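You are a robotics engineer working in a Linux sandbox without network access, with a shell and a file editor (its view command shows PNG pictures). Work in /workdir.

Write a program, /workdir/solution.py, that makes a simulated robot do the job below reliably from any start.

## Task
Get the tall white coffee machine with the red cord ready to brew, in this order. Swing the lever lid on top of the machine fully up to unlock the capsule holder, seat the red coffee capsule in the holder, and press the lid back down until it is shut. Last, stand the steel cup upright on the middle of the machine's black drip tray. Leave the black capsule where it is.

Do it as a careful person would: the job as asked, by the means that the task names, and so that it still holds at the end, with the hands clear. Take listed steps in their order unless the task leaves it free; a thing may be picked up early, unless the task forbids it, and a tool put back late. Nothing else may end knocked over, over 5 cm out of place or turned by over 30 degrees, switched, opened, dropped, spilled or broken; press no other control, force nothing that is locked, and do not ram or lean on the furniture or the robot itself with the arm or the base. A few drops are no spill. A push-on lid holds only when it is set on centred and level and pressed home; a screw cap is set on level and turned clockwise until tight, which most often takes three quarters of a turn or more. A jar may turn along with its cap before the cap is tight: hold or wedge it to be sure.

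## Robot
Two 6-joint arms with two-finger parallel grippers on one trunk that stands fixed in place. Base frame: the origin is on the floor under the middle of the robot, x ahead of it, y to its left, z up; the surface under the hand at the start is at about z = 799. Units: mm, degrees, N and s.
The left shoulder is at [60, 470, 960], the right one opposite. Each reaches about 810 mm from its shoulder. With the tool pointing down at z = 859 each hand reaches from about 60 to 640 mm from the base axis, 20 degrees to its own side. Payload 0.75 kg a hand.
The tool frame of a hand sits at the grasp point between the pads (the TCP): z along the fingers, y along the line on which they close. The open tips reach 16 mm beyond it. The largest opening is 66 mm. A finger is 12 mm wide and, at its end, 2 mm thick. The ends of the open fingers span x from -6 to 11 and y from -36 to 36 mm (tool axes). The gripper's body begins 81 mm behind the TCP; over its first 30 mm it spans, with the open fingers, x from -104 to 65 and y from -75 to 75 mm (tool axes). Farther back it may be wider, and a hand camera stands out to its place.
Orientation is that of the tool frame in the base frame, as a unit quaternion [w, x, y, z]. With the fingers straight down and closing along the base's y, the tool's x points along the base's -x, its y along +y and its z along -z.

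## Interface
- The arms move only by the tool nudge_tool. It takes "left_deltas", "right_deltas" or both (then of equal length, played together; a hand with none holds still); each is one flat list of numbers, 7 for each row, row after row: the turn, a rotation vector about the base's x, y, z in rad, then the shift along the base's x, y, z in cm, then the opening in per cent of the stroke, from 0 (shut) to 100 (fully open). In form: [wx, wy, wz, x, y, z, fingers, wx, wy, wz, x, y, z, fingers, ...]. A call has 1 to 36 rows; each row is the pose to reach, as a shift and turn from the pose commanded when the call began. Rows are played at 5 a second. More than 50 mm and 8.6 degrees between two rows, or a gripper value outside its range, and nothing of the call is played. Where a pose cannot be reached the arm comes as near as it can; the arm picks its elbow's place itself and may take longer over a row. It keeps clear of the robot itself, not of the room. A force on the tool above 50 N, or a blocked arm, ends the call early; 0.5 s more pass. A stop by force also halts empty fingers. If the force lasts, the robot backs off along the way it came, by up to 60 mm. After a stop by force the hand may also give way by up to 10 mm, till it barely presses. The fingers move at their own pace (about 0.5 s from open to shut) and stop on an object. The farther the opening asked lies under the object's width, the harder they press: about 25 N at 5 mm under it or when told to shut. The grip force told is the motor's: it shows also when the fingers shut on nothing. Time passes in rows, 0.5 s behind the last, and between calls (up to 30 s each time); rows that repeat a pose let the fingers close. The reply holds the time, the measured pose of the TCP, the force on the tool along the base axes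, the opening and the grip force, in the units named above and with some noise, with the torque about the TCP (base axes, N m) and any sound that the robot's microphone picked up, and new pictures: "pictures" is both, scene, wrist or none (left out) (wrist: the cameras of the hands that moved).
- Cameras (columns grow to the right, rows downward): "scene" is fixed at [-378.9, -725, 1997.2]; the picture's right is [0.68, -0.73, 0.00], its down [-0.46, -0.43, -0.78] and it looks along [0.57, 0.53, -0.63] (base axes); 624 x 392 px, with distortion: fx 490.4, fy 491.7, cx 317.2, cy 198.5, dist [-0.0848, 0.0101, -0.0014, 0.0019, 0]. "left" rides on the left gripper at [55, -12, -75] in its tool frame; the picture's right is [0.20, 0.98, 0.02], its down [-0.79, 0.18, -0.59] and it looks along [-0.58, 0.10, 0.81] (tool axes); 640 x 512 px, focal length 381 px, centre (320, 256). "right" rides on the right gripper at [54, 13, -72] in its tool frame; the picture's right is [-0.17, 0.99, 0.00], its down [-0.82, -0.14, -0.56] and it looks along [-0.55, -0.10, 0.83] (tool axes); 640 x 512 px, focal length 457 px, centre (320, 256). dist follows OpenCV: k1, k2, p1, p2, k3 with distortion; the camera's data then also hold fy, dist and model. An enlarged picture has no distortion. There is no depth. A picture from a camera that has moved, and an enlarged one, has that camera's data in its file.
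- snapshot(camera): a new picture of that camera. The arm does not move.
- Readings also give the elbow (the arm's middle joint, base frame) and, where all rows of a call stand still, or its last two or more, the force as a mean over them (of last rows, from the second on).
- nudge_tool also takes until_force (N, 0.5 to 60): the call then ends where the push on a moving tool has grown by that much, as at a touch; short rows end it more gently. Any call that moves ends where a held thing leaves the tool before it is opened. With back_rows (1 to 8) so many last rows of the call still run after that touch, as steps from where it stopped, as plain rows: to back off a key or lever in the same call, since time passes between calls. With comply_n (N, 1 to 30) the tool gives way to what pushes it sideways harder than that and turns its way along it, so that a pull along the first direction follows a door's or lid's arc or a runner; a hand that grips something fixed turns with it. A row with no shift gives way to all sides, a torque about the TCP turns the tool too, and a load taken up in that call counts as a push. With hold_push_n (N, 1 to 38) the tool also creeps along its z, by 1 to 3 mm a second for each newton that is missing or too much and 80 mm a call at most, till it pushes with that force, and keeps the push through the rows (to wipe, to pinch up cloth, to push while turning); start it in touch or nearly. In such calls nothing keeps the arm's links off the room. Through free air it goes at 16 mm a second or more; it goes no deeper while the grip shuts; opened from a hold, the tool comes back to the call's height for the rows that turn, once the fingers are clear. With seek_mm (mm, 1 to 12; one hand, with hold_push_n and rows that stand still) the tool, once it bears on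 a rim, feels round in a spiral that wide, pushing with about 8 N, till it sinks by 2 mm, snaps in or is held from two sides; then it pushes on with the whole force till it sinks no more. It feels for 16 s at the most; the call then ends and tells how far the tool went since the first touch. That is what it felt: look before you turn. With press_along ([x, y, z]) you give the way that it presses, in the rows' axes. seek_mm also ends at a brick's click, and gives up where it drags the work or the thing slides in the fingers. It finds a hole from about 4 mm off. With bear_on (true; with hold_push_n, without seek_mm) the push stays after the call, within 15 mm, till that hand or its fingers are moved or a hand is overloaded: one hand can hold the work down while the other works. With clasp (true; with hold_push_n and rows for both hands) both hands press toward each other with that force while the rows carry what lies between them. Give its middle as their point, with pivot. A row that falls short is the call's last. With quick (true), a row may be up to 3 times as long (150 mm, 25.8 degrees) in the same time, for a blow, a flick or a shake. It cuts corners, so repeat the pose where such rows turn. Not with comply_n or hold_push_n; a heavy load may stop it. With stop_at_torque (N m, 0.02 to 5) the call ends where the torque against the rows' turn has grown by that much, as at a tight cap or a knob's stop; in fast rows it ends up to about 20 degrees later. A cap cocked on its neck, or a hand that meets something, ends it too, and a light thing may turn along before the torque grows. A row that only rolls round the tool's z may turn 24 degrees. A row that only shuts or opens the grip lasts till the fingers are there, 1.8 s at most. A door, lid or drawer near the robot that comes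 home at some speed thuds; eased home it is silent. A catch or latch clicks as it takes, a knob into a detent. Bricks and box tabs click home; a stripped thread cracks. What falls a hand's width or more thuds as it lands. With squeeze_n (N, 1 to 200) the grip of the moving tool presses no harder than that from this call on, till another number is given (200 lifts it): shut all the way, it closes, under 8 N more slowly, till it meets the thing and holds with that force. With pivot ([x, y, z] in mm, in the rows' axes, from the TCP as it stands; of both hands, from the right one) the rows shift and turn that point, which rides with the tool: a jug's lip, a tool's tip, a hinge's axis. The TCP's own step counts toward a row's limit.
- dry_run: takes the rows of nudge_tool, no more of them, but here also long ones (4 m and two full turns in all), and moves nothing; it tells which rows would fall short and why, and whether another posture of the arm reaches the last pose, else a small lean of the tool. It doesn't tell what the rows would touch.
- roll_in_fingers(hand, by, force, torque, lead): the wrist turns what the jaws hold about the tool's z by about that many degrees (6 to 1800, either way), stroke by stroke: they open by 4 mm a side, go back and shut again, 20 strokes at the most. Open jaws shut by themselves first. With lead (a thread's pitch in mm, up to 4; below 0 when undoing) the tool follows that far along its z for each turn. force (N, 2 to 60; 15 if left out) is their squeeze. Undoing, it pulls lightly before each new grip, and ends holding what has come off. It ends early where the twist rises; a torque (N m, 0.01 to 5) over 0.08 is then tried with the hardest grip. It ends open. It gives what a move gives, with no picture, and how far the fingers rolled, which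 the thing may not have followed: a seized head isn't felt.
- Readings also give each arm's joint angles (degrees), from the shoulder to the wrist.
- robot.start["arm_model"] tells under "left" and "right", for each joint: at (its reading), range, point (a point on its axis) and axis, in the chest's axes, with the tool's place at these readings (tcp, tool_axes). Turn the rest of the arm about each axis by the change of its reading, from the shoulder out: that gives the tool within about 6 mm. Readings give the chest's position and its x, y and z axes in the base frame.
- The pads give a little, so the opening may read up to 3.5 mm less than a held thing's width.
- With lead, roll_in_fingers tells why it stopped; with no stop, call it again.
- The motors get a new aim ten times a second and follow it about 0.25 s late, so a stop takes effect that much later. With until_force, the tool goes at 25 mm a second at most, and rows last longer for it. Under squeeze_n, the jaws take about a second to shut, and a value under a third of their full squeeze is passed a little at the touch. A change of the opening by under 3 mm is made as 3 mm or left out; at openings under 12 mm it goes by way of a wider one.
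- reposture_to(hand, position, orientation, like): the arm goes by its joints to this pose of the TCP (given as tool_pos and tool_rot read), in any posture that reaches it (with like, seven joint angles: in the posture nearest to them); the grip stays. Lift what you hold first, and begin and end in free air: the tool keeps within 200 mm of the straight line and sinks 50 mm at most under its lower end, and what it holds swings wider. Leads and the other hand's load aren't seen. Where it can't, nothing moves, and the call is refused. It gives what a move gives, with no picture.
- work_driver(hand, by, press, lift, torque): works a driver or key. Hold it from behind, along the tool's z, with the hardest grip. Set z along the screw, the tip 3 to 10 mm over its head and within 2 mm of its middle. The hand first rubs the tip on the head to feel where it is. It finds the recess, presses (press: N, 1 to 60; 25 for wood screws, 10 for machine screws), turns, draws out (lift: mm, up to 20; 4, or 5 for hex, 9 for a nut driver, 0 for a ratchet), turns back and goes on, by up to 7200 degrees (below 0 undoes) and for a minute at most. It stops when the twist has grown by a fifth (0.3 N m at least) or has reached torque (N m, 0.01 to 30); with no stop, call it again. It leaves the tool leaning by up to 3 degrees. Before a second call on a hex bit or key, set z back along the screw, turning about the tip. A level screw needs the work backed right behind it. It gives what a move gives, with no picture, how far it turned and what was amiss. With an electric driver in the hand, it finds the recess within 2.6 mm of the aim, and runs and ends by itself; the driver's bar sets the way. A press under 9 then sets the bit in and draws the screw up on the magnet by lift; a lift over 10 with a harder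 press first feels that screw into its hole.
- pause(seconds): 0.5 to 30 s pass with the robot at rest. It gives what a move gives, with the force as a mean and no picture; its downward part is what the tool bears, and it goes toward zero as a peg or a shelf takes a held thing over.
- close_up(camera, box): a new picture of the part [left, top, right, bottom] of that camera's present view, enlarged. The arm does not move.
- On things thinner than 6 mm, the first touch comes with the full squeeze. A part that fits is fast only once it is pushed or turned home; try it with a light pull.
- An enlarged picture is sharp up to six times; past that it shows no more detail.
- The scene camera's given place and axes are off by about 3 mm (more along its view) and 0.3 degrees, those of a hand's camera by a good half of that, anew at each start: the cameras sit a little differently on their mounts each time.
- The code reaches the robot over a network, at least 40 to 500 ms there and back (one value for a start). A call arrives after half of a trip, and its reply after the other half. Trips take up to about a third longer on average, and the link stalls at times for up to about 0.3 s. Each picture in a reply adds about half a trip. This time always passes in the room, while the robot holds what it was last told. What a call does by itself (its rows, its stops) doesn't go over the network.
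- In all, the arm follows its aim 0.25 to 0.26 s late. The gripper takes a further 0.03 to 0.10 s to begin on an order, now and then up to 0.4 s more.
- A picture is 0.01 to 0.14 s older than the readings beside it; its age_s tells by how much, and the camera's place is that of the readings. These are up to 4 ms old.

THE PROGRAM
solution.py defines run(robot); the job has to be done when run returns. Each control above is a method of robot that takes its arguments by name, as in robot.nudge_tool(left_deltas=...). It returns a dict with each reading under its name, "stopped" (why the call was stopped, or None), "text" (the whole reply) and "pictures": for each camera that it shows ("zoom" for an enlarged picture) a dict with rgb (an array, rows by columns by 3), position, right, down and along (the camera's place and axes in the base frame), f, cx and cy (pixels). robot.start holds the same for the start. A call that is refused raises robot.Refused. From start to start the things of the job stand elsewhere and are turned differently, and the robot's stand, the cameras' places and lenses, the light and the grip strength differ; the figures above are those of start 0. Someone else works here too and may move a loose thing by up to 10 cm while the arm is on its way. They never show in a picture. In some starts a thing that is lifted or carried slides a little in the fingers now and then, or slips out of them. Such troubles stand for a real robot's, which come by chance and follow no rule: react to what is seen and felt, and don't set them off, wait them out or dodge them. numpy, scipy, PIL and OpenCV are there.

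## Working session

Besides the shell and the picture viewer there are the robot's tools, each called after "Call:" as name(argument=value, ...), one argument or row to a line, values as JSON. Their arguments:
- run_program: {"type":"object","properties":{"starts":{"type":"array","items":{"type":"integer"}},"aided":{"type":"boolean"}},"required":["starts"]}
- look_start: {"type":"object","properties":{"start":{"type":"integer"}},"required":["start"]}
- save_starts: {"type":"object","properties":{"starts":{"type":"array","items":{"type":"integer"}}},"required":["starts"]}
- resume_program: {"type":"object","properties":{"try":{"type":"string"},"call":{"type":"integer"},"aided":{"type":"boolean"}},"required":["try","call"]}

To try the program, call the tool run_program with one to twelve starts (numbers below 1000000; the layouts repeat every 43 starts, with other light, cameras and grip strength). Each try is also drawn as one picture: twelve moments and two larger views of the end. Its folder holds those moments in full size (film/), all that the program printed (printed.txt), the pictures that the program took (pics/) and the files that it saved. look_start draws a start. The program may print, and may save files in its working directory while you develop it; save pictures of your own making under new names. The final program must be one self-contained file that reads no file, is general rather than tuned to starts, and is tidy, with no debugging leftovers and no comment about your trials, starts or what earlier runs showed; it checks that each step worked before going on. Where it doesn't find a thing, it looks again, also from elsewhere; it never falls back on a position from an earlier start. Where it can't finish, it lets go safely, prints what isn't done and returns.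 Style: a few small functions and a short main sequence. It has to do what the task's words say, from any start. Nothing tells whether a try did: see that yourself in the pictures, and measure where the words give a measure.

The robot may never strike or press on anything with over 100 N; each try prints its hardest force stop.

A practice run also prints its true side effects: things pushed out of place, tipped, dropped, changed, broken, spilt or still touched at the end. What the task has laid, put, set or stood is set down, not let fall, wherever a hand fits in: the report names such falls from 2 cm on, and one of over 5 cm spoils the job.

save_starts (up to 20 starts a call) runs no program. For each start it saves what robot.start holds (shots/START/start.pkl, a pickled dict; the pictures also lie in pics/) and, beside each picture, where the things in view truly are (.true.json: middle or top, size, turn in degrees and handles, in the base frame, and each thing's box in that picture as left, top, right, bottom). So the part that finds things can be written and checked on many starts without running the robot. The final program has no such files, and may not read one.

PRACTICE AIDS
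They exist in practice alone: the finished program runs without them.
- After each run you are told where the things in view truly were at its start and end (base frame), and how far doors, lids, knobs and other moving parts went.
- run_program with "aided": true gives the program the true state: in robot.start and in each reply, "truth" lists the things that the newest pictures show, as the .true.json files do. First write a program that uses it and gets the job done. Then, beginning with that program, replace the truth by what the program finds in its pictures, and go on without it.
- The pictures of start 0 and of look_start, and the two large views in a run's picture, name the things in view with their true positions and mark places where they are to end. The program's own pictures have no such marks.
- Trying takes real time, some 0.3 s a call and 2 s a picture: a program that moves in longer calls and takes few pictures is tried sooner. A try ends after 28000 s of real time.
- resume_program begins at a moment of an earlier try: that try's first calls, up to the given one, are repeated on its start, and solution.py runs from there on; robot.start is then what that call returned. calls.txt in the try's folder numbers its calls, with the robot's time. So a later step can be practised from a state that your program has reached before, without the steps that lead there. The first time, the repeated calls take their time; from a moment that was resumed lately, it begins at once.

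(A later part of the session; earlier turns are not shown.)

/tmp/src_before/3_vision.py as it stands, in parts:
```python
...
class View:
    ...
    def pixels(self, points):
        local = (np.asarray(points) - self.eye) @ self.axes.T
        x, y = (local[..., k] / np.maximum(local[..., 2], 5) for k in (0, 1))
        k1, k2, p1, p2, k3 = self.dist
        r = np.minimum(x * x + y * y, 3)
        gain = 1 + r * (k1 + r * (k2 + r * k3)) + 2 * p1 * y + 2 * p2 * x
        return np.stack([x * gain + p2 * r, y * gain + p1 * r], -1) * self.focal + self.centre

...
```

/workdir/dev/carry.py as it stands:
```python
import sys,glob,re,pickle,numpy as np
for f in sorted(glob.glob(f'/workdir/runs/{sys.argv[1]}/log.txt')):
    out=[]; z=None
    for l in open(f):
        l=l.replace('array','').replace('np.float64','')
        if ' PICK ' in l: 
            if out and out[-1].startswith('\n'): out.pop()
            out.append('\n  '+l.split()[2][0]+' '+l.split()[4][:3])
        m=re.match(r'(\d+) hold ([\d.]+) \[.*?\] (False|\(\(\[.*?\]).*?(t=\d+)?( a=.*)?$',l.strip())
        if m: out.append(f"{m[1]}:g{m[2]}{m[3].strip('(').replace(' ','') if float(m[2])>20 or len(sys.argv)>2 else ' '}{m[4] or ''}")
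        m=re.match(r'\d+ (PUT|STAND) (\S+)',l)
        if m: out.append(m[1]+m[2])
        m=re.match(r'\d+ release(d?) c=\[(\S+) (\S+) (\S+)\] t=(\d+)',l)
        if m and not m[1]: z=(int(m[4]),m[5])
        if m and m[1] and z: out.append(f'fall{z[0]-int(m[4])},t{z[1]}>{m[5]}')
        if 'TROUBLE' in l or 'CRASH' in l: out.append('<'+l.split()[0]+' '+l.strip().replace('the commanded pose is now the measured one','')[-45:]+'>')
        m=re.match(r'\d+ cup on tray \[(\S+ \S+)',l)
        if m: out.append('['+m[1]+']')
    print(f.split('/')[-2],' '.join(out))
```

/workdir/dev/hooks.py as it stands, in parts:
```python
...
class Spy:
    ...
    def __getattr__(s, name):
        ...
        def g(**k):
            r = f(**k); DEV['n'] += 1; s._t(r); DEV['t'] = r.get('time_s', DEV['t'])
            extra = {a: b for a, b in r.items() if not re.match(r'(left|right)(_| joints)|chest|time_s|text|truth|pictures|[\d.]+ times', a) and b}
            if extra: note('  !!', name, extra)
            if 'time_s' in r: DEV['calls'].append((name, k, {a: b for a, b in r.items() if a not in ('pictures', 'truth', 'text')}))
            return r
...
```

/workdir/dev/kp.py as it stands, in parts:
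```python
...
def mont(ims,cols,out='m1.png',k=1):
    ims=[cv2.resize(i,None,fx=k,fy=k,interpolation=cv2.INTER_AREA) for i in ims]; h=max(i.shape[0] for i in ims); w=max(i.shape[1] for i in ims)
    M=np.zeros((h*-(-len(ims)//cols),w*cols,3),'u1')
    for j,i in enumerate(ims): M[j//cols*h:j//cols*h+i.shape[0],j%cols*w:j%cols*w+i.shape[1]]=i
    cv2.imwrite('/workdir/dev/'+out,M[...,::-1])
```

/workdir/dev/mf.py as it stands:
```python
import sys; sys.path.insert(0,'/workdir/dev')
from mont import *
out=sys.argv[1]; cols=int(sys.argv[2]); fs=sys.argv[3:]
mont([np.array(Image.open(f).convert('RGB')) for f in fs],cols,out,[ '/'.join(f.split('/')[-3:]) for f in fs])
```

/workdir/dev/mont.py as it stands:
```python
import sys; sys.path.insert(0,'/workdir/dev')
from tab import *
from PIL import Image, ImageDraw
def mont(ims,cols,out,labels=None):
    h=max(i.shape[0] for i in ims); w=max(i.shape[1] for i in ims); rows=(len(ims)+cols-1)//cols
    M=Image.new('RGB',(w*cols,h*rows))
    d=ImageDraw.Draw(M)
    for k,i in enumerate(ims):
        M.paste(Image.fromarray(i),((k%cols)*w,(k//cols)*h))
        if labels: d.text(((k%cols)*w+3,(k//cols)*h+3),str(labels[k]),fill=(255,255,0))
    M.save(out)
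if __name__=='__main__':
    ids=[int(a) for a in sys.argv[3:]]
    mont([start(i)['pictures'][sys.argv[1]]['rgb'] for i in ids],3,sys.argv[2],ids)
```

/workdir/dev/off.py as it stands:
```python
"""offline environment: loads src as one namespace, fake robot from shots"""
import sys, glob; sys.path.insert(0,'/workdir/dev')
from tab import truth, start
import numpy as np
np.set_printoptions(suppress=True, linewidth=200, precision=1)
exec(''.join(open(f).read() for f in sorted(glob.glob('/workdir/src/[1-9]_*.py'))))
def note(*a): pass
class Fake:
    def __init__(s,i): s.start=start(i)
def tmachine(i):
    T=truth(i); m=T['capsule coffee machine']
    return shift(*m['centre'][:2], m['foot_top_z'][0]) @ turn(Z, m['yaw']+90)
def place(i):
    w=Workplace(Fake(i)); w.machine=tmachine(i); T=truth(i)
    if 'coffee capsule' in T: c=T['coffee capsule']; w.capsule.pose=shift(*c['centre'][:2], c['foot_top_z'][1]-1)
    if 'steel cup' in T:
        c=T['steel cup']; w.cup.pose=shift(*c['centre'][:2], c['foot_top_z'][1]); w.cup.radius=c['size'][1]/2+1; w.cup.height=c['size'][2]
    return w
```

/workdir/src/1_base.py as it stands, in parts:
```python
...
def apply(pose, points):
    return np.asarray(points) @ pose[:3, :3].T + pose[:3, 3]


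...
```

```bash
cd /workdir && ./lg 4 'DONE seat' -m | cut -c1-200 | sed -n '/fingers 66/,/DONE press/p' | grep -v -e travel; ./lg 20 'DONE seat' -m | cut -c1-200 | sed -n '/fingers 66/,/not in the fingers/p' | grep -v -e travel -e correct | head -90
```

```text
98   fingers 66.0 65.8
99   mv r 8 [505.3 -383.8 1210.4] e [-1.6 0.2 2.2] q [12 -3 74 -4 70 12] F [0 -1 -9] 65.8
100   mv r 9 [544.3 -379.7 1264.7] e [-0.2 0.7 1.9] q [11 14 38 -2 91 10] F [-20 -3 -22] 0.0
101   mv r 7 [544.3 -380.2 1216.2] e [0.8 -0.1 3.7] q [11 7 60 -1 76 11] F [17 5 10] 0.0
102   mv r 14 [544.1 -381.1 1174.2] e [-1.7 -1.4 22.1] q [11 8 64 -1 76 11] F [5 1 20] 0.0
103   !! nudge_tool {'heard': 'click'}
103   mv r 1 [543.7 -381 1170.4] e [-1.9 -1.2 23.1] q [11 8 65 -1 76 11] F [11 4 28] 0.0
104   mv r 10 [545.9 -380.4 1205.1] e [0.9 -0.6 7.3] q [11 8 61 -1 76 11] F [5 1 -2] 0.0
105   mv r 7 [547.1 -380.8 1256.6] e [0.2 -0.1 1.3] q [11 15 39 -2 91 11] F [-20 -4 -21] 65.8
106   mv r 8 [399.8 -343.4 1157.6] e [0.3 0.8 0.7] q [20 -1 73 2 102 19] F [15 5 9] 65.8
108   sight 1.0
108   correct r [0.5 -0.3 0.6 -0 0.2 -0 ] -> [2.2 0.8 0.4 -4 -2.9 -1.8 -8.1 -7.5 10.5]
108 lid angle 0.5 0.7646388 c=[610 -374 1145] n=-0 a=108
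108 DONE press the lid shut
68   fingers 66.0 65.8
69   mv r 8 [301.8 -785.6 1209.7] e [0.5 1.2 0.9] q [-62 -15 88 15 70 -25] F [2 1 -10] 65.8
70   mv r 7 [328.8 -806.2 1270.2] e [0.3 1.1 1.3] q [-58 -3 61 11 84 -19] F [-10 13 -20] 0.0
71   mv r 6 [328.4 -805.4 1220.2] e [0.4 1.5 1.7] q [-58 -8 77 11 73 -21] F [10 -13 13] 0.0
72   mv r 14 [327.2 -808.6 1179.1] e [-2.3 0.2 21.6] q [-58 -6 81 9 73 -22] F [2 -7 30] 0.0
73   mv r 1 [327.3 -808.4 1178.5] e [-2.1 0.3 26 ] q [-58 -6 82 9 73 -21] F [1 -8 30] 0.0
74   mv r 1 [327.3 -808.4 1178.1] e [-1.9 0.1 30.6] q [-58 -6 82 9 73 -21] F [7 -16 43] 0.0
75   mv r 10 [329.4 -807.2 1205.3] e [0.5 0.8 1.7] q [-58 -7 79 11 73 -22] F [-2 1 -10] 0.0
76   mv r 8 [235.1 -704.8 1220.7] e [0.2 -0.9 0.5] q [-58 -16 78 3 105 -19] F [0 0 -10] 65.8
77   mv r 2 [233.9 -703.8 1173.1] e [-0.8 -0.4 3.2] q [-58 -20 91 3 96 -20] F [7 -10 12] 65.8
79   sight 1.0
79 lid angle 3.0 0.83708256 c=[372 -852 1145] n=2.6 a=79
79 TROUBLE the lid is not shut
80   mv r 16 [197.3 -470.1 1004.7] e [-0.1 -0.8 2.1] q [1 -62 147 -1 75 1] F [7 -2 8] 65.8
81   mv r 16 [234.3 -701.6 1168.5] e [-0.3 1.7 -1.4] q [-58 -20 93 4 94 -20] F [-4 9 -14] 65.8
83   sight 1.0
83 lid angle 3.0 0.8407788 c=[372 -852 1145] n=2.6 a=83
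84   mv r 8 [328.3 -809.9 1266.8] e [-0.2 -2.5 -2.1] q [-58 -3 64 11 82 -19] F [-6 14 -16] 0.0
85   mv r 6 [328.4 -807 1218 ] e [0.4 -0.1 -0.5] q [-58 -8 79 11 72 -21] F [8 -15 13] 0.0
86   mv r 14 [328.6 -808.3 1182.3] e [-1 0.7 24.8] q [-57 -6 83 10 71 -21] F [2 -4 27] 0.0
87   mv r 1 [328.5 -808.3 1182.1] e [-1 0.5 29.6] q [-57 -7 83 10 71 -21] F [1 -9 35] 0.0
88   mv r 1 [328.2 -807.9 1180.2] e [-1.1 0.6 32.7] q [-57 -7 83 10 71 -21] F [1 -4 30] 0.0
89   !! nudge_tool {'stopped': 'stopped in row 1 (right hand): the force on the tool passed its limit at 50 N (the readings are from after the stop); the commanded pose is now the measured one', 'hear
89 TROUBLE the right arm was stopped: stopped in row 1 (right hand): the force on the tool passed its limit at 50 N (the readings are from after the stop); the commanded pose is now the measured one
90   !! nudge_tool {'stops so far': '1, the hardest at 50 N'}
90   mv r 8 [306.6 -787.9 1225.5] e [1.5 3.8 4.8] q [-59 -10 79 10 78 -21] F [2 0 -11] 0.0
91   !! nudge_tool {'stops so far': '1, the hardest at 50 N'}
91   mv r 16 [196.4 -472.4 1005.2] e [-1.2 -2.9 1.7] q [-3 -62 147 1 76 -3] F [6 -2 9] 0.0
92   !! nudge_tool {'stops so far': '1, the hardest at 50 N'}
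92   mv r 1 [197 -469.9 1003.6] e [-0.4 -0.3 0.2] q [0 -62 147 0 75 0] F [-6 -1 7] 0.0
93   !! nudge_tool {'stops so far': '1, the hardest at 50 N'}
93   mv r 16 [235.4 -702.3 1169.6] e [0.8 1 -0.3] q [-58 -20 93 4 95 -20] F [-4 10 -13] 66.1
94   !! pause {'stops so far': '1, the hardest at 50 N'}
95   sight 1.0
95 lid angle 0.5 0.8502099 c=[371 -851 1142] n=-0 a=95
96   !! nudge_tool {'stops so far': '1, the hardest at 50 N'}
96   mv r 8 [326.8 -806.6 1267.9] e [-1.8 0.9 -1 ] q [-58 -3 63 11 83 -19] F [-10 13 -16] 0.0
97   !! nudge_tool {'stops so far': '1, the hardest at 50 N'}
97   mv r 6 [329.7 -806.5 1219.2] e [1.6 0.5 0.7] q [-58 -8 79 12 72 -21] F [8 -14 14] 0.0
98   !! nudge_tool {'stops so far': '1, the hardest at 50 N'}
98   mv r 14 [331.5 -808.8 1181.4] e [2 0.1 23.9] q [-57 -6 83 11 71 -21] F [3 -9 32] 0.0
99   !! nudge_tool {'stops so far': '1, the hardest at 50 N'}
99   mv r 1 [331.5 -808.8 1181.4] e [2.1 0 28.9] q [-57 -6 83 11 71 -21] F [4 -10 35] 0.0
100   !! nudge_tool {'stops so far': '1, the hardest at 50 N'}
100   mv r 1 [331.5 -808.8 1181.4] e [2.2 -0.2 33.9] q [-57 -6 83 11 71 -21] F [8 -15 44] 0.0
101   !! nudge_tool {'stops so far': '1, the hardest at 50 N'}
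101   mv r 10 [329.2 -806.9 1203.9] e [0.3 1.1 0.3] q [-58 -7 80 11 72 -21] F [1 0 -8] 0.0
102   !! nudge_tool {'stops so far': '1, the hardest at 50 N'}
102   mv r 8 [235.8 -703.5 1221.1] e [0.8 0.4 0.9] q [-58 -17 79 4 104 -19] F [2 -4 -3] 66.1
103   !! nudge_tool {'stops so far': '1, the hardest at 50 N'}
103   mv r 2 [234.7 -702.9 1170.1] e [0 0.4 0.2] q [-58 -20 93 4 95 -20] F [7 -11 11] 66.1
104   !! pause {'stops so far': '1, the hardest at 50 N'}
105   sight 1.0
105 lid angle 0.5 0.8545261 c=[371 -851 1142] n=-0 a=105
105 DONE press the lid shut
105 PICK right steel cup 10.8 30.0 45.0
106   !! nudge_tool {'stops so far': '1, the hardest at 50 N'}
106   mv r 19 [463.1 -388.8 951.7] e [1.1 1.8 -2.3] q [-3 0 127 61 37 -94] F [2 -2 6] 49.9
107   !! pause {'stops so far': '1, the hardest at 50 N'}
108 inspect steel cup [553.6 -336.9 887.3] (array([543.8, -338.2, 885.7]), np.float64(1.2)) c=[543 -342 836] t=0 a=108
109   !! nudge_tool {'stops so far': '1, the hardest at 50 N'}
109   mv r 8 [506.8 -338.7 914.5] e [2.1 1.2 1.6] q [6 12 120 71 29 -99] F [-14 -3 3] 49.9
110   !! pause {'stops so far': '1, the hardest at 50 N'}
111 inspect steel cup [544.3 -338.3 885.7] (array([545.2, -338.9, 886.4]), np.float64(0.6)) c=[543 -342 836] t=0 a=111
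112   !! nudge_tool {'stops so far': '1, the hardest at 50 N'}
112   mv r 2 [519.2 -328.7 903.6] e [0.5 -1.2 -0.1] q [7 15 118 73 27 -100] F [-14 -4 3] 49.9
113   !! nudge_tool {'stops so far': '1, the hardest at 50 N'}
113   mv r 7 [534 -311.5 881.6] e [0.3 0.9 -0.9] q [9 20 114 76 25 -102] F [-13 -4 5] 49.9
114   !! nudge_tool {'stops so far': '1, the hardest at 50 N'}
114   fingers 0 7.5
115   !! nudge_tool {'stops so far': '1, the hardest at 50 N'}
115   mv r 6 [532.3 -308.7 894.8] e [-2.3 3 -4.9] q [10 19 113 69 26 -94] F [2 0 -8] 5.5
116   !! pause {'stops so far': '1, the hardest at 50 N'}
117 hold 5.5 [4.9 -26.9 -11.6] (array([0.9, -26.2, -6.7]), array([-0.5, -0.9, 0.5])) c=[546 -331 848] t=2 a=117
118   !! nudge_tool {'stopped': 'stopped in row 10 (right hand): the held thing left the tool; the commanded pose is now the measured one', 'heard': 'thud', 'stops so far': '1, the hardest at 50 N', '
118 TROUBLE the right arm was stopped: stopped in row 10 (right hand): the held thing left the tool; the commanded pose is now the measured one
119   !! pause {'stops so far': '1, the hardest at 50 N'}
121   !! nudge_tool {'stops so far': '1, the hardest at 50 N'}
121   mv r 15 [200.1 -469.1 1008.9] e [1.9 1.2 5.3] q [2 -62 146 -1 75 3] F [9 -2 5] 0.0
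122   !! nudge_tool {'stops so far': '1, the hardest at 50 N'}
122   mv r 1 [198 -469.7 1003.8] e [-0.3 0.5 0.2] q [0 -62 147 0 75 0] F [8 3 9] 0.0
123   !! nudge_tool {'stops so far': '1, the hardest at 50 N'}
123   mv r 16 [253.3 -727.1 1065.1] e [0.3 -0.4 -1.4] q [-60 -22 116 9 65 -25] F [-5 9 -5] 65.5
124   !! pause {'stops so far': '1, the hardest at 50 N'}
125   sight 1.0
132   !! nudge_tool {'stops so far': '1, the hardest at 50 N'}
132   mv r 16 [197.5 -471.9 1004.8] e [0.7 -0.3 0.3] q [1 -62 147 -1 75 1] F [9 -2 6] 65.5
156 TROUBLE the steel cup was not found
157   !! nudge_tool {'stops so far': '1, the hardest at 50 N'}
157   mv r 16 [251.4 -727.1 1067 ] e [-1.6 -0.4 0.5] q [-60 -22 116 9 65 -25] F [-5 11 -6] 65.5
```

```bash
cd /workdir && sed -i "s/|text|truth|pictures|/|text|truth|pictures|stops so far|/" dev/hooks.py; grep '^11[78] ' runs/025_start20/log.txt | cut -c1-400; sed -n '112,120p' runs/025_start20/calls.txt | cut -c1-200; ls runs/025_start20/film; grep -A12 'PICK right steel' runs/023_start20/log.txt | cut -c1-170;  grep -A16 'PICK right steel' runs/023_start20/log.txt | tail -4 | cut -c1-170; python3 dev/mf.py dev/m1.png 2 runs/025_start20/ov_111* runs/025_start20/ov_117* runs/025_start20/ov_120*
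```

```text
117 hold 5.5 [4.9 -26.9 -11.6] (array([0.9, -26.2, -6.7]), array([-0.5, -0.9, 0.5])) c=[546 -331 848] t=2 a=117
117  travel right [15] -2.0
118   !! nudge_tool {'stopped': 'stopped in row 10 (right hand): the held thing left the tool; the commanded pose is now the measured one', 'heard': 'thud', 'stops so far': '1, the hardest at 50 N', 'stopped in row 10 (right hand)': 'the held thing left the tool; the commanded pose is now the measured one'}
118 TROUBLE the right arm was stopped: stopped in row 10 (right hand): the held thing left the tool; the commanded pose is now the measured one
118  travel left [0] -3.2
118  travel left [0] -3.2
118  travel left [0] -3.2
112 234.4 s nudge_tool
113 236.7 s nudge_tool
114 240.1 s nudge_tool
115 242.4 s nudge_tool
116 243.9 s pause
117 244.3 s snapshot
118 248.5 s nudge_tool
119 250.0 s pause
120 250.3 s snapshot
00_0s.png
01_10s.png
02_29s.png
03_56s.png
04_86s.png
05_115s.png
06_155s.png
07_193s.png
08_244s.png
09_275s.png
10_303s.png
11_321s.png
90 PICK right steel cup 10.8 30.0 45.0
90  travel right [0] -18.6
91   mv r 19 [461.6 -390.9 955 ] e [-0.3 -0.2 1.2] q [-4 -1 128 61 38 -95] F [2 -2 7] 49.9
93 inspect steel cup [553.5 -337 887 ] (array([545.4, -336.3, 883.5]), np.float64(1.4)) c=[543 -342 836] t=0 a=93
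93   correct r [-0 0 3.5 -0.4 -1.4 0 ] -> [0.1 0.4 0.7 0.8 -0.6 -0.6 10.2 1.9 17.4]
94   mv r 8 [505.2 -337.9 910.8] e [-1.2 0.2 -0 ] q [5 11 121 72 29 -100] F [-14 -3 3] 49.9
96 inspect steel cup [546.1 -336.4 883.7] (array([547.1, -336 , 883.9]), np.float64(0.8)) c=[543 -342 836] t=0 a=96
96   correct r [-0 0 3.2 -0.1 -0.8 0 ] -> [0 0.4 0.7 0.8 -0.6 -0.6 10.3 2 17.2]
97   mv r 2 [520.6 -325.7 901.5] e [-0.2 -1 0.2] q [7 15 118 75 27 -102] F [-13 -3 4] 49.9
98   mv r 7 [536.9 -310.3 880.2] e [1.1 -0.6 0.2] q [9 20 115 79 25 -105] F [-14 -4 5] 49.9
99   fingers 0 6.4
100   mv r 6 [540.6 -310.6 900.8] e [2.5 -0.1 2.9] q [9 18 114 74 26 -99] F [-2 1 -10] 6.1
102 hold 6.1 [5 -24.9 -10.8] False c=[551 -338 857] t=1 a=102
102  travel right [15] -2.0
103   mv r 15 [346.2 -341.1 937.9] e [-1.2 0.1 0.6] q [9 -20 152 73 26 -98] F [14 5 -2] 6.1
104   mv r 34 [271.3 -726.6 978.2] e [0.2 -0.2 0.5] q [-72 -20 147 77 36 -105] F [-5 9 -4] 4.9
105   mv r 6 [282 -761.6 982.1] e [-0.7 1.2 1.1] q [-72 -13 140 76 36 -104] F [-2 13 -2] 4.9
```

View /workdir/dev/m1.png

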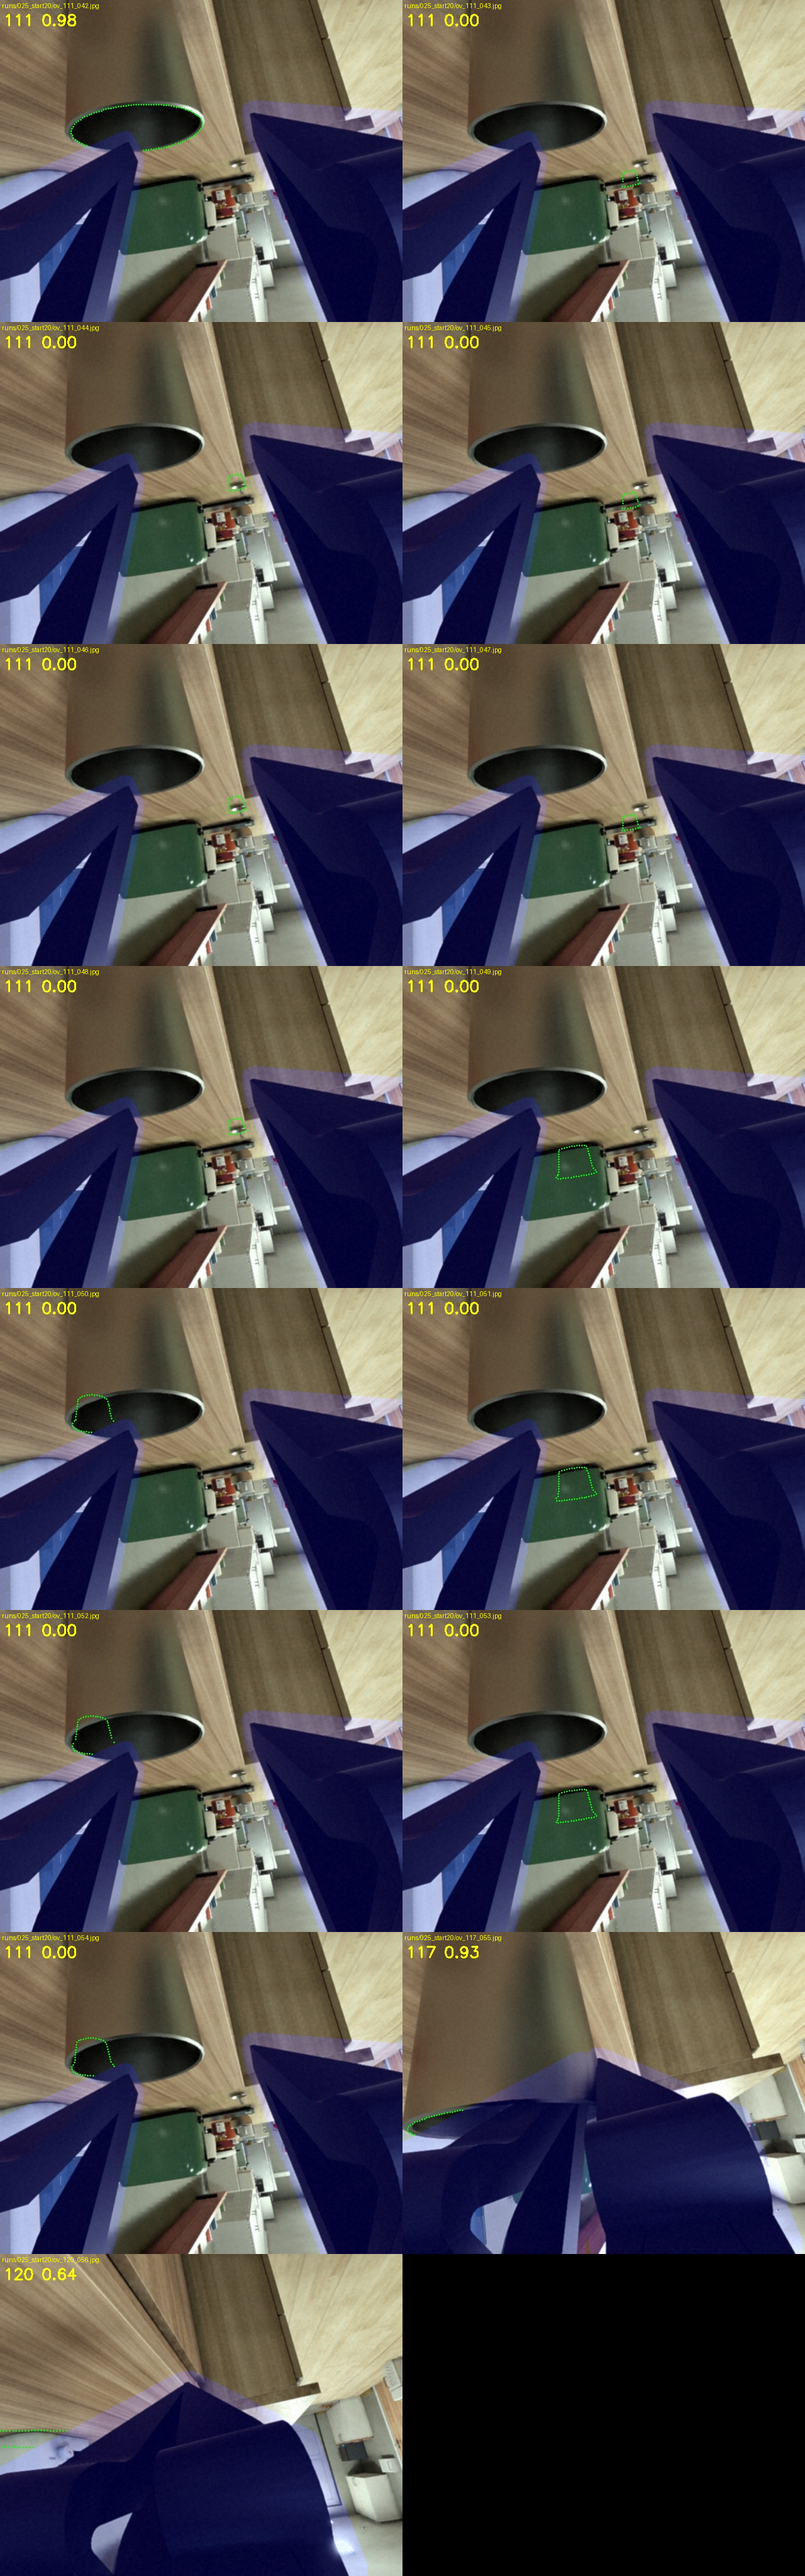

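View /workdir/runs/025_start20/film.png

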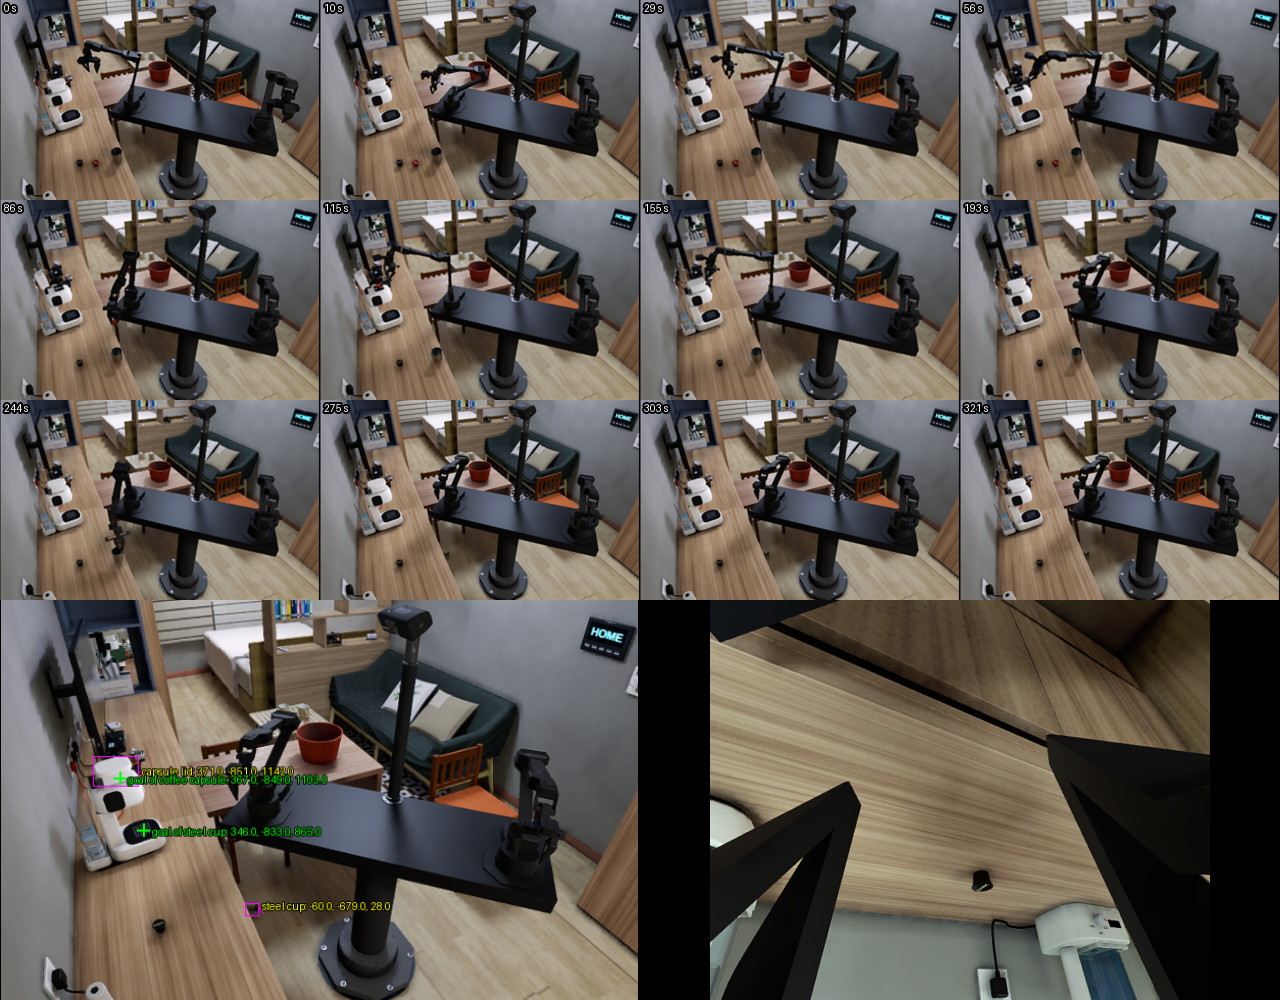

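```bash
cd /workdir && python3 dev/carry.py '02*' | grep -e start -e cup | cut -c1-190; grep -h -B7 'held thing left' runs/023_start19/log.txt runs/021_start1/log.txt runs/01*/log.txt | grep -v -e TROUBLE -e correct| cut -c1-170
```

```text
020_start0 
  l cup <116 teel cup does not stand where it was expected> 
  l cup 160:g5.3 t=4 163:g5.3 t=4 PUT-1.5 
  r cup 186:g6.0 t=7 190:g6.0 t=16 STAND-8.2 [-16.3 7.5] [-1.4 6.4]
021_start1 
021_start10 
  r cup 120:g4.9 t=3 126:g4.9 t=13 STAND-0.61 [-33.3 1.7] [-0.9 0.3]
021_start17 
  l cup 98:g2.4 t=4 101:g2.4 t=3 PUT2.1 
  r cup <113 teel cup does not stand where it was expected> 
  r cup 146:g5.1 t=1 150:g3.4 t=17 STAND-3.3 [0.4 3.6]
021_start21 
  r cup 99:g5.8 t=2 105:g5.2 t=16 STAND-0.36 [-22.6 -9.2] [-7.8 -5.6] [-7.5 -5.6] <144 UBLE the cup is not on the middle of the tray> 
  r cup <168 teel cup does not stand where it was expected>
021_start29 
  l cup 123:g2.9 t=5 126:g2.9 t=5 PUT1.7 
  r cup <140 teel cup does not stand where it was expected> 
  r cup 173:g5.5 t=3 178:g5.5 t=13 STAND-3.0 [-20.8 4.8] [-2.4 4]
021_start3 
  l cup 117:g5.1 t=6 120:g5.1 t=5 PUT6.1 
  r cup <132 teel cup does not stand where it was expected> 
  r cup 162:g5.4 t=2 167:g5.4 t=11 STAND-3.9 [-19.6 7.2] [-1.1 3.7]
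021_start37 
  r cup 98:g4.8 t=1 102:g4.8 t=10 STAND-2.9 [-21.6 -26.8] [-2.5 -3.7]
022_start1 
  l cup 93:g4.3 t=5 96:g4.1 t=6 PUT7.3 
  r cup <108 teel cup does not stand where it was expected> 
  r cup 126:g6.7 t=4 130:g6.7 t=11 PUT1.3 STAND8 [-26 8.8] [2.3 5.9] [2.6 5.8] [4 4.6]
023_start13 
  r cup 100:g5.0 t=8 105:g5.0 t=17 PUT0.29 STAND8 fall6,t19>0 [-18.8 -3.1] [-3.2 -4.1] [-3 -3.8]
023_start19 
  l cup 132:g2.9 t=3 <133 5 (left hand): the held thing left the tool; > 
  r cup 156:g4.5 t=15 161:g2.6 t=21 PUT8.7 STAND7 fall6,t19>0 [-11.6 -1] [-9.6 0] [-2.6 3.1]
023_start2 
  l cup 131:g2.7 t=3 134:g2.7 t=2 PUT0.59 fall1,t2>0 
  r cup 159:g5.0 t=4 163:g4.8 t=15 PUT0.85 STAND9 fall7,t23>0 [-5.1 6.3] [0.2 7.3]
023_start20 
  r cup 102:g6.1 t=1 107:g4.9 t=14 PUT4.3 STAND8 fall5,t15>0 [-17.3 -8.2] [-8.2 -7.8] [-2.6 -1.4]
023_start4 
  l cup 127:g2.9 t=1 130:g2.2 t=5 PUT4.4 fall1,t4>0 
  r cup 156:g4.6 t=3 160:g4.6 t=11 PUT-1.6 STAND8 fall4,t12>0 [-21.6 8.8] [-9.3 3.6] [-2 0.8]
023_start41 
  r cup <101 1 TROUBLE the steel cup is not in the fingers> 
  r cup <125 5 TROUBLE the steel cup is not in the fingers> 
  r cup <149 9 TROUBLE the steel cup is not in the fingers>
023_start5 
  l cup 132:g3.1 t=4 136:g3.1 t=5 PUT0.73 fall2,t3>0 
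  r cup 163:g5.8 t=2 168:g5.8 t=9 PUT0.27 STAND9 fall5,t10>0 [-22.3 11.6] [-5.2 9.9] [1.4 6.1]
023_start6 
  l cup 132:g2.9 t=1 136:g2.9 t=1 PUT0.88 fall1,t1>0 
  r cup 162:g10.4 t=2 167:g10.1 t=10 PUT0.11 STAND9 fall4,t11>0 [-25.8 11.6] [-18.4 13.2] [8.4 0.3]
024_start4 
  l cup 120:g2.6 t=2 123:g2.6 t=2 PUT0.31 fall0,t1>0 
  r cup 145:g2.1 t=5 149:g1.9 t=9 PUT12.5 STAND8 fall0,t1>0 [-21.5 12.1] [-9.7 10.1] [-1.1 -0.9]
025_start20 
  r cup 117:g5.5 t=2 <118  (right hand): the held thing left the tool; > <156 156 TROUBLE the steel cup was not found> <191 191 TROUBLE the steel cup was not found>
025_start4 
  l cup 121:g2.9 t=0 124:g2.2 t=5 PUT1.7 fall1,t4>0 
  r cup 146:g4.2 t=1 150:g3.7 t=12 PUT0.61 STAND8 fall4,t12>0 [-20 13.1] [-9.4 11.1] [-1 0.3]
127   mv l 2 [329.1 301.7 914.4] e [0.6 -0.3 0.7] q [-29 -14 138 -9 33 16] F [-11 5 0] 49.6
128   mv l 7 [337.9 294.8 885.7] e [-0.6 0.8 -0.8] q [-30 -8 139 -10 26 17] F [2 -1 7] 49.6
129   fingers 0 2.9
130   mv l 6 [336.7 295 903 ] e [-1 0.5 -0.6] q [-30 -11 138 -10 30 16] F [0 1 -12] 2.9
132 hold 2.9 [3.7 -33.3 -6.4] (array([5.2, -32.3, -8.1]), array([-3.6, 0.1, 1.7])) c=[312 266 867] t=3 a=132
132 handover 15.7 [370.6 -4.8 890 ] -63.0
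132  travel left [0] -2.0
133   !! nudge_tool {'stopped': 'stopped in row 15 (left hand): the held thing left the tool; the commanded pose is now the measured one', 'stopped in row 15 (left hand)'
--
42 hold 37.4 [3 0.2 8 ] (array([2.9, 2.9, 6.8]), array([-0.3, 1.1, 0.2])) c=[378 127 838] t=1 a=42 | c=[538 89 814] t=0 a=42
42  travel right [1] -2.0
43   mv r 22 [480.7 -395.1 1244.3] e [-1.2 0.7 -3.7] q [13 -2 63 -6 86 6] F [11 3 5] 37.7
44   mv r 7 [481.8 -397 1198.6] e [0.7 -0.8 0.9] q [13 -6 78 -6 75 7] F [15 5 12] 37.7
46 hold 37.7 [2.9 2.9 6.8] (array([7.6, 2.9, 13.8]), array([1 , -3 , -0.6])) c=[476 -393 1164] t=4 a=46
46   sight 0.99
47   !! nudge_tool {'stopped': 'stopped in row 6 (right hand): the held thing left the tool; the commanded pose is now the measured one', 'heard': 'thud, thud', 'stopped 
--
16 lid angle 1.0 0.5321412 centre=[381, -844, 1151] now=-0 at=16
16  travel right [0] -24.0
17   mv r 6 [275.9 -778.8 1218 ] e [-0.6 -0.3 -1.6] q [-63 -16 85 15 74 -29] F [-4 10 -10] 66.1
18   mv r 3 [294.6 -790.7 1191.9] e [0.4 0.4 -0.3] q [-60 -14 88 14 68 -29] F [0 -1 7] 66.1
21   mv r 5 [314.8 -804.2 1160.2] e [0.3 1.4 -0.6] q [-58 -12 92 14 62 -28] F [-1 -1 6] 66.1
22   fingers 0 35.7
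23   !! nudge_tool {'stopped': 'stopped in row 6 (right hand): the held thing left the tool; the commanded pose is now the measured one', 'stopped in row 6 (right hand)':
--
14 lid angle 1.0 0.5021953 centre=[627, -384, 1143] now=-0 at=14
14  travel right [0] -22.9
15   mv r 6 [506.6 -389.9 1206.4] e [0.7 -1.8 -1.9] q [11 -2 71 -3 73 9] F [14 3 11] 65.9
16   mv r 3 [525.6 -385.5 1182.1] e [-2.1 1.9 1.2] q [11 1 73 -3 68 9] F [2 2 7] 65.9
19   mv r 6 [552 -387.7 1150.2] e [-0.5 -1 0.7] q [10 4 75 -2 63 8] F [2 1 7] 65.9
20   fingers 0 35.9
21   !! nudge_tool {'stopped': 'stopped in row 6 (right hand): the held thing left the tool; the commanded pose is now the measured one', 'stopped in row 6 (right hand)':
```

```bash
cd /workdir && cat > dev/t15.py <<'E'
from kp import *
ims=[]
for i in (0,1,4,10,13,19,20,21,25,36,41,42):
    w=place(i); v=w.scene
    U,V=np.meshgrid(np.arange(200,-520,-3.),np.arange(950,-320,-3.),indexing='ij')
    P=apply(w.machine,np.stack([U,V,0*U],-1)); px=v.pixels(P).astype('f4')
    im=cv2.remap(v.rgb,px[...,0],px[...,1],1).clip(0,255).astype('u1')
    for u in (-200,-300,-400): im[int((200-u)/3),::4]=(0,255,0)
    cv2.putText(im,str(i),(5,20),0,.7,(255,255,0),2); ims.append(im)
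mont(ims,3)
E
cd dev; python3 t15.py
```

```text
(no output)
```

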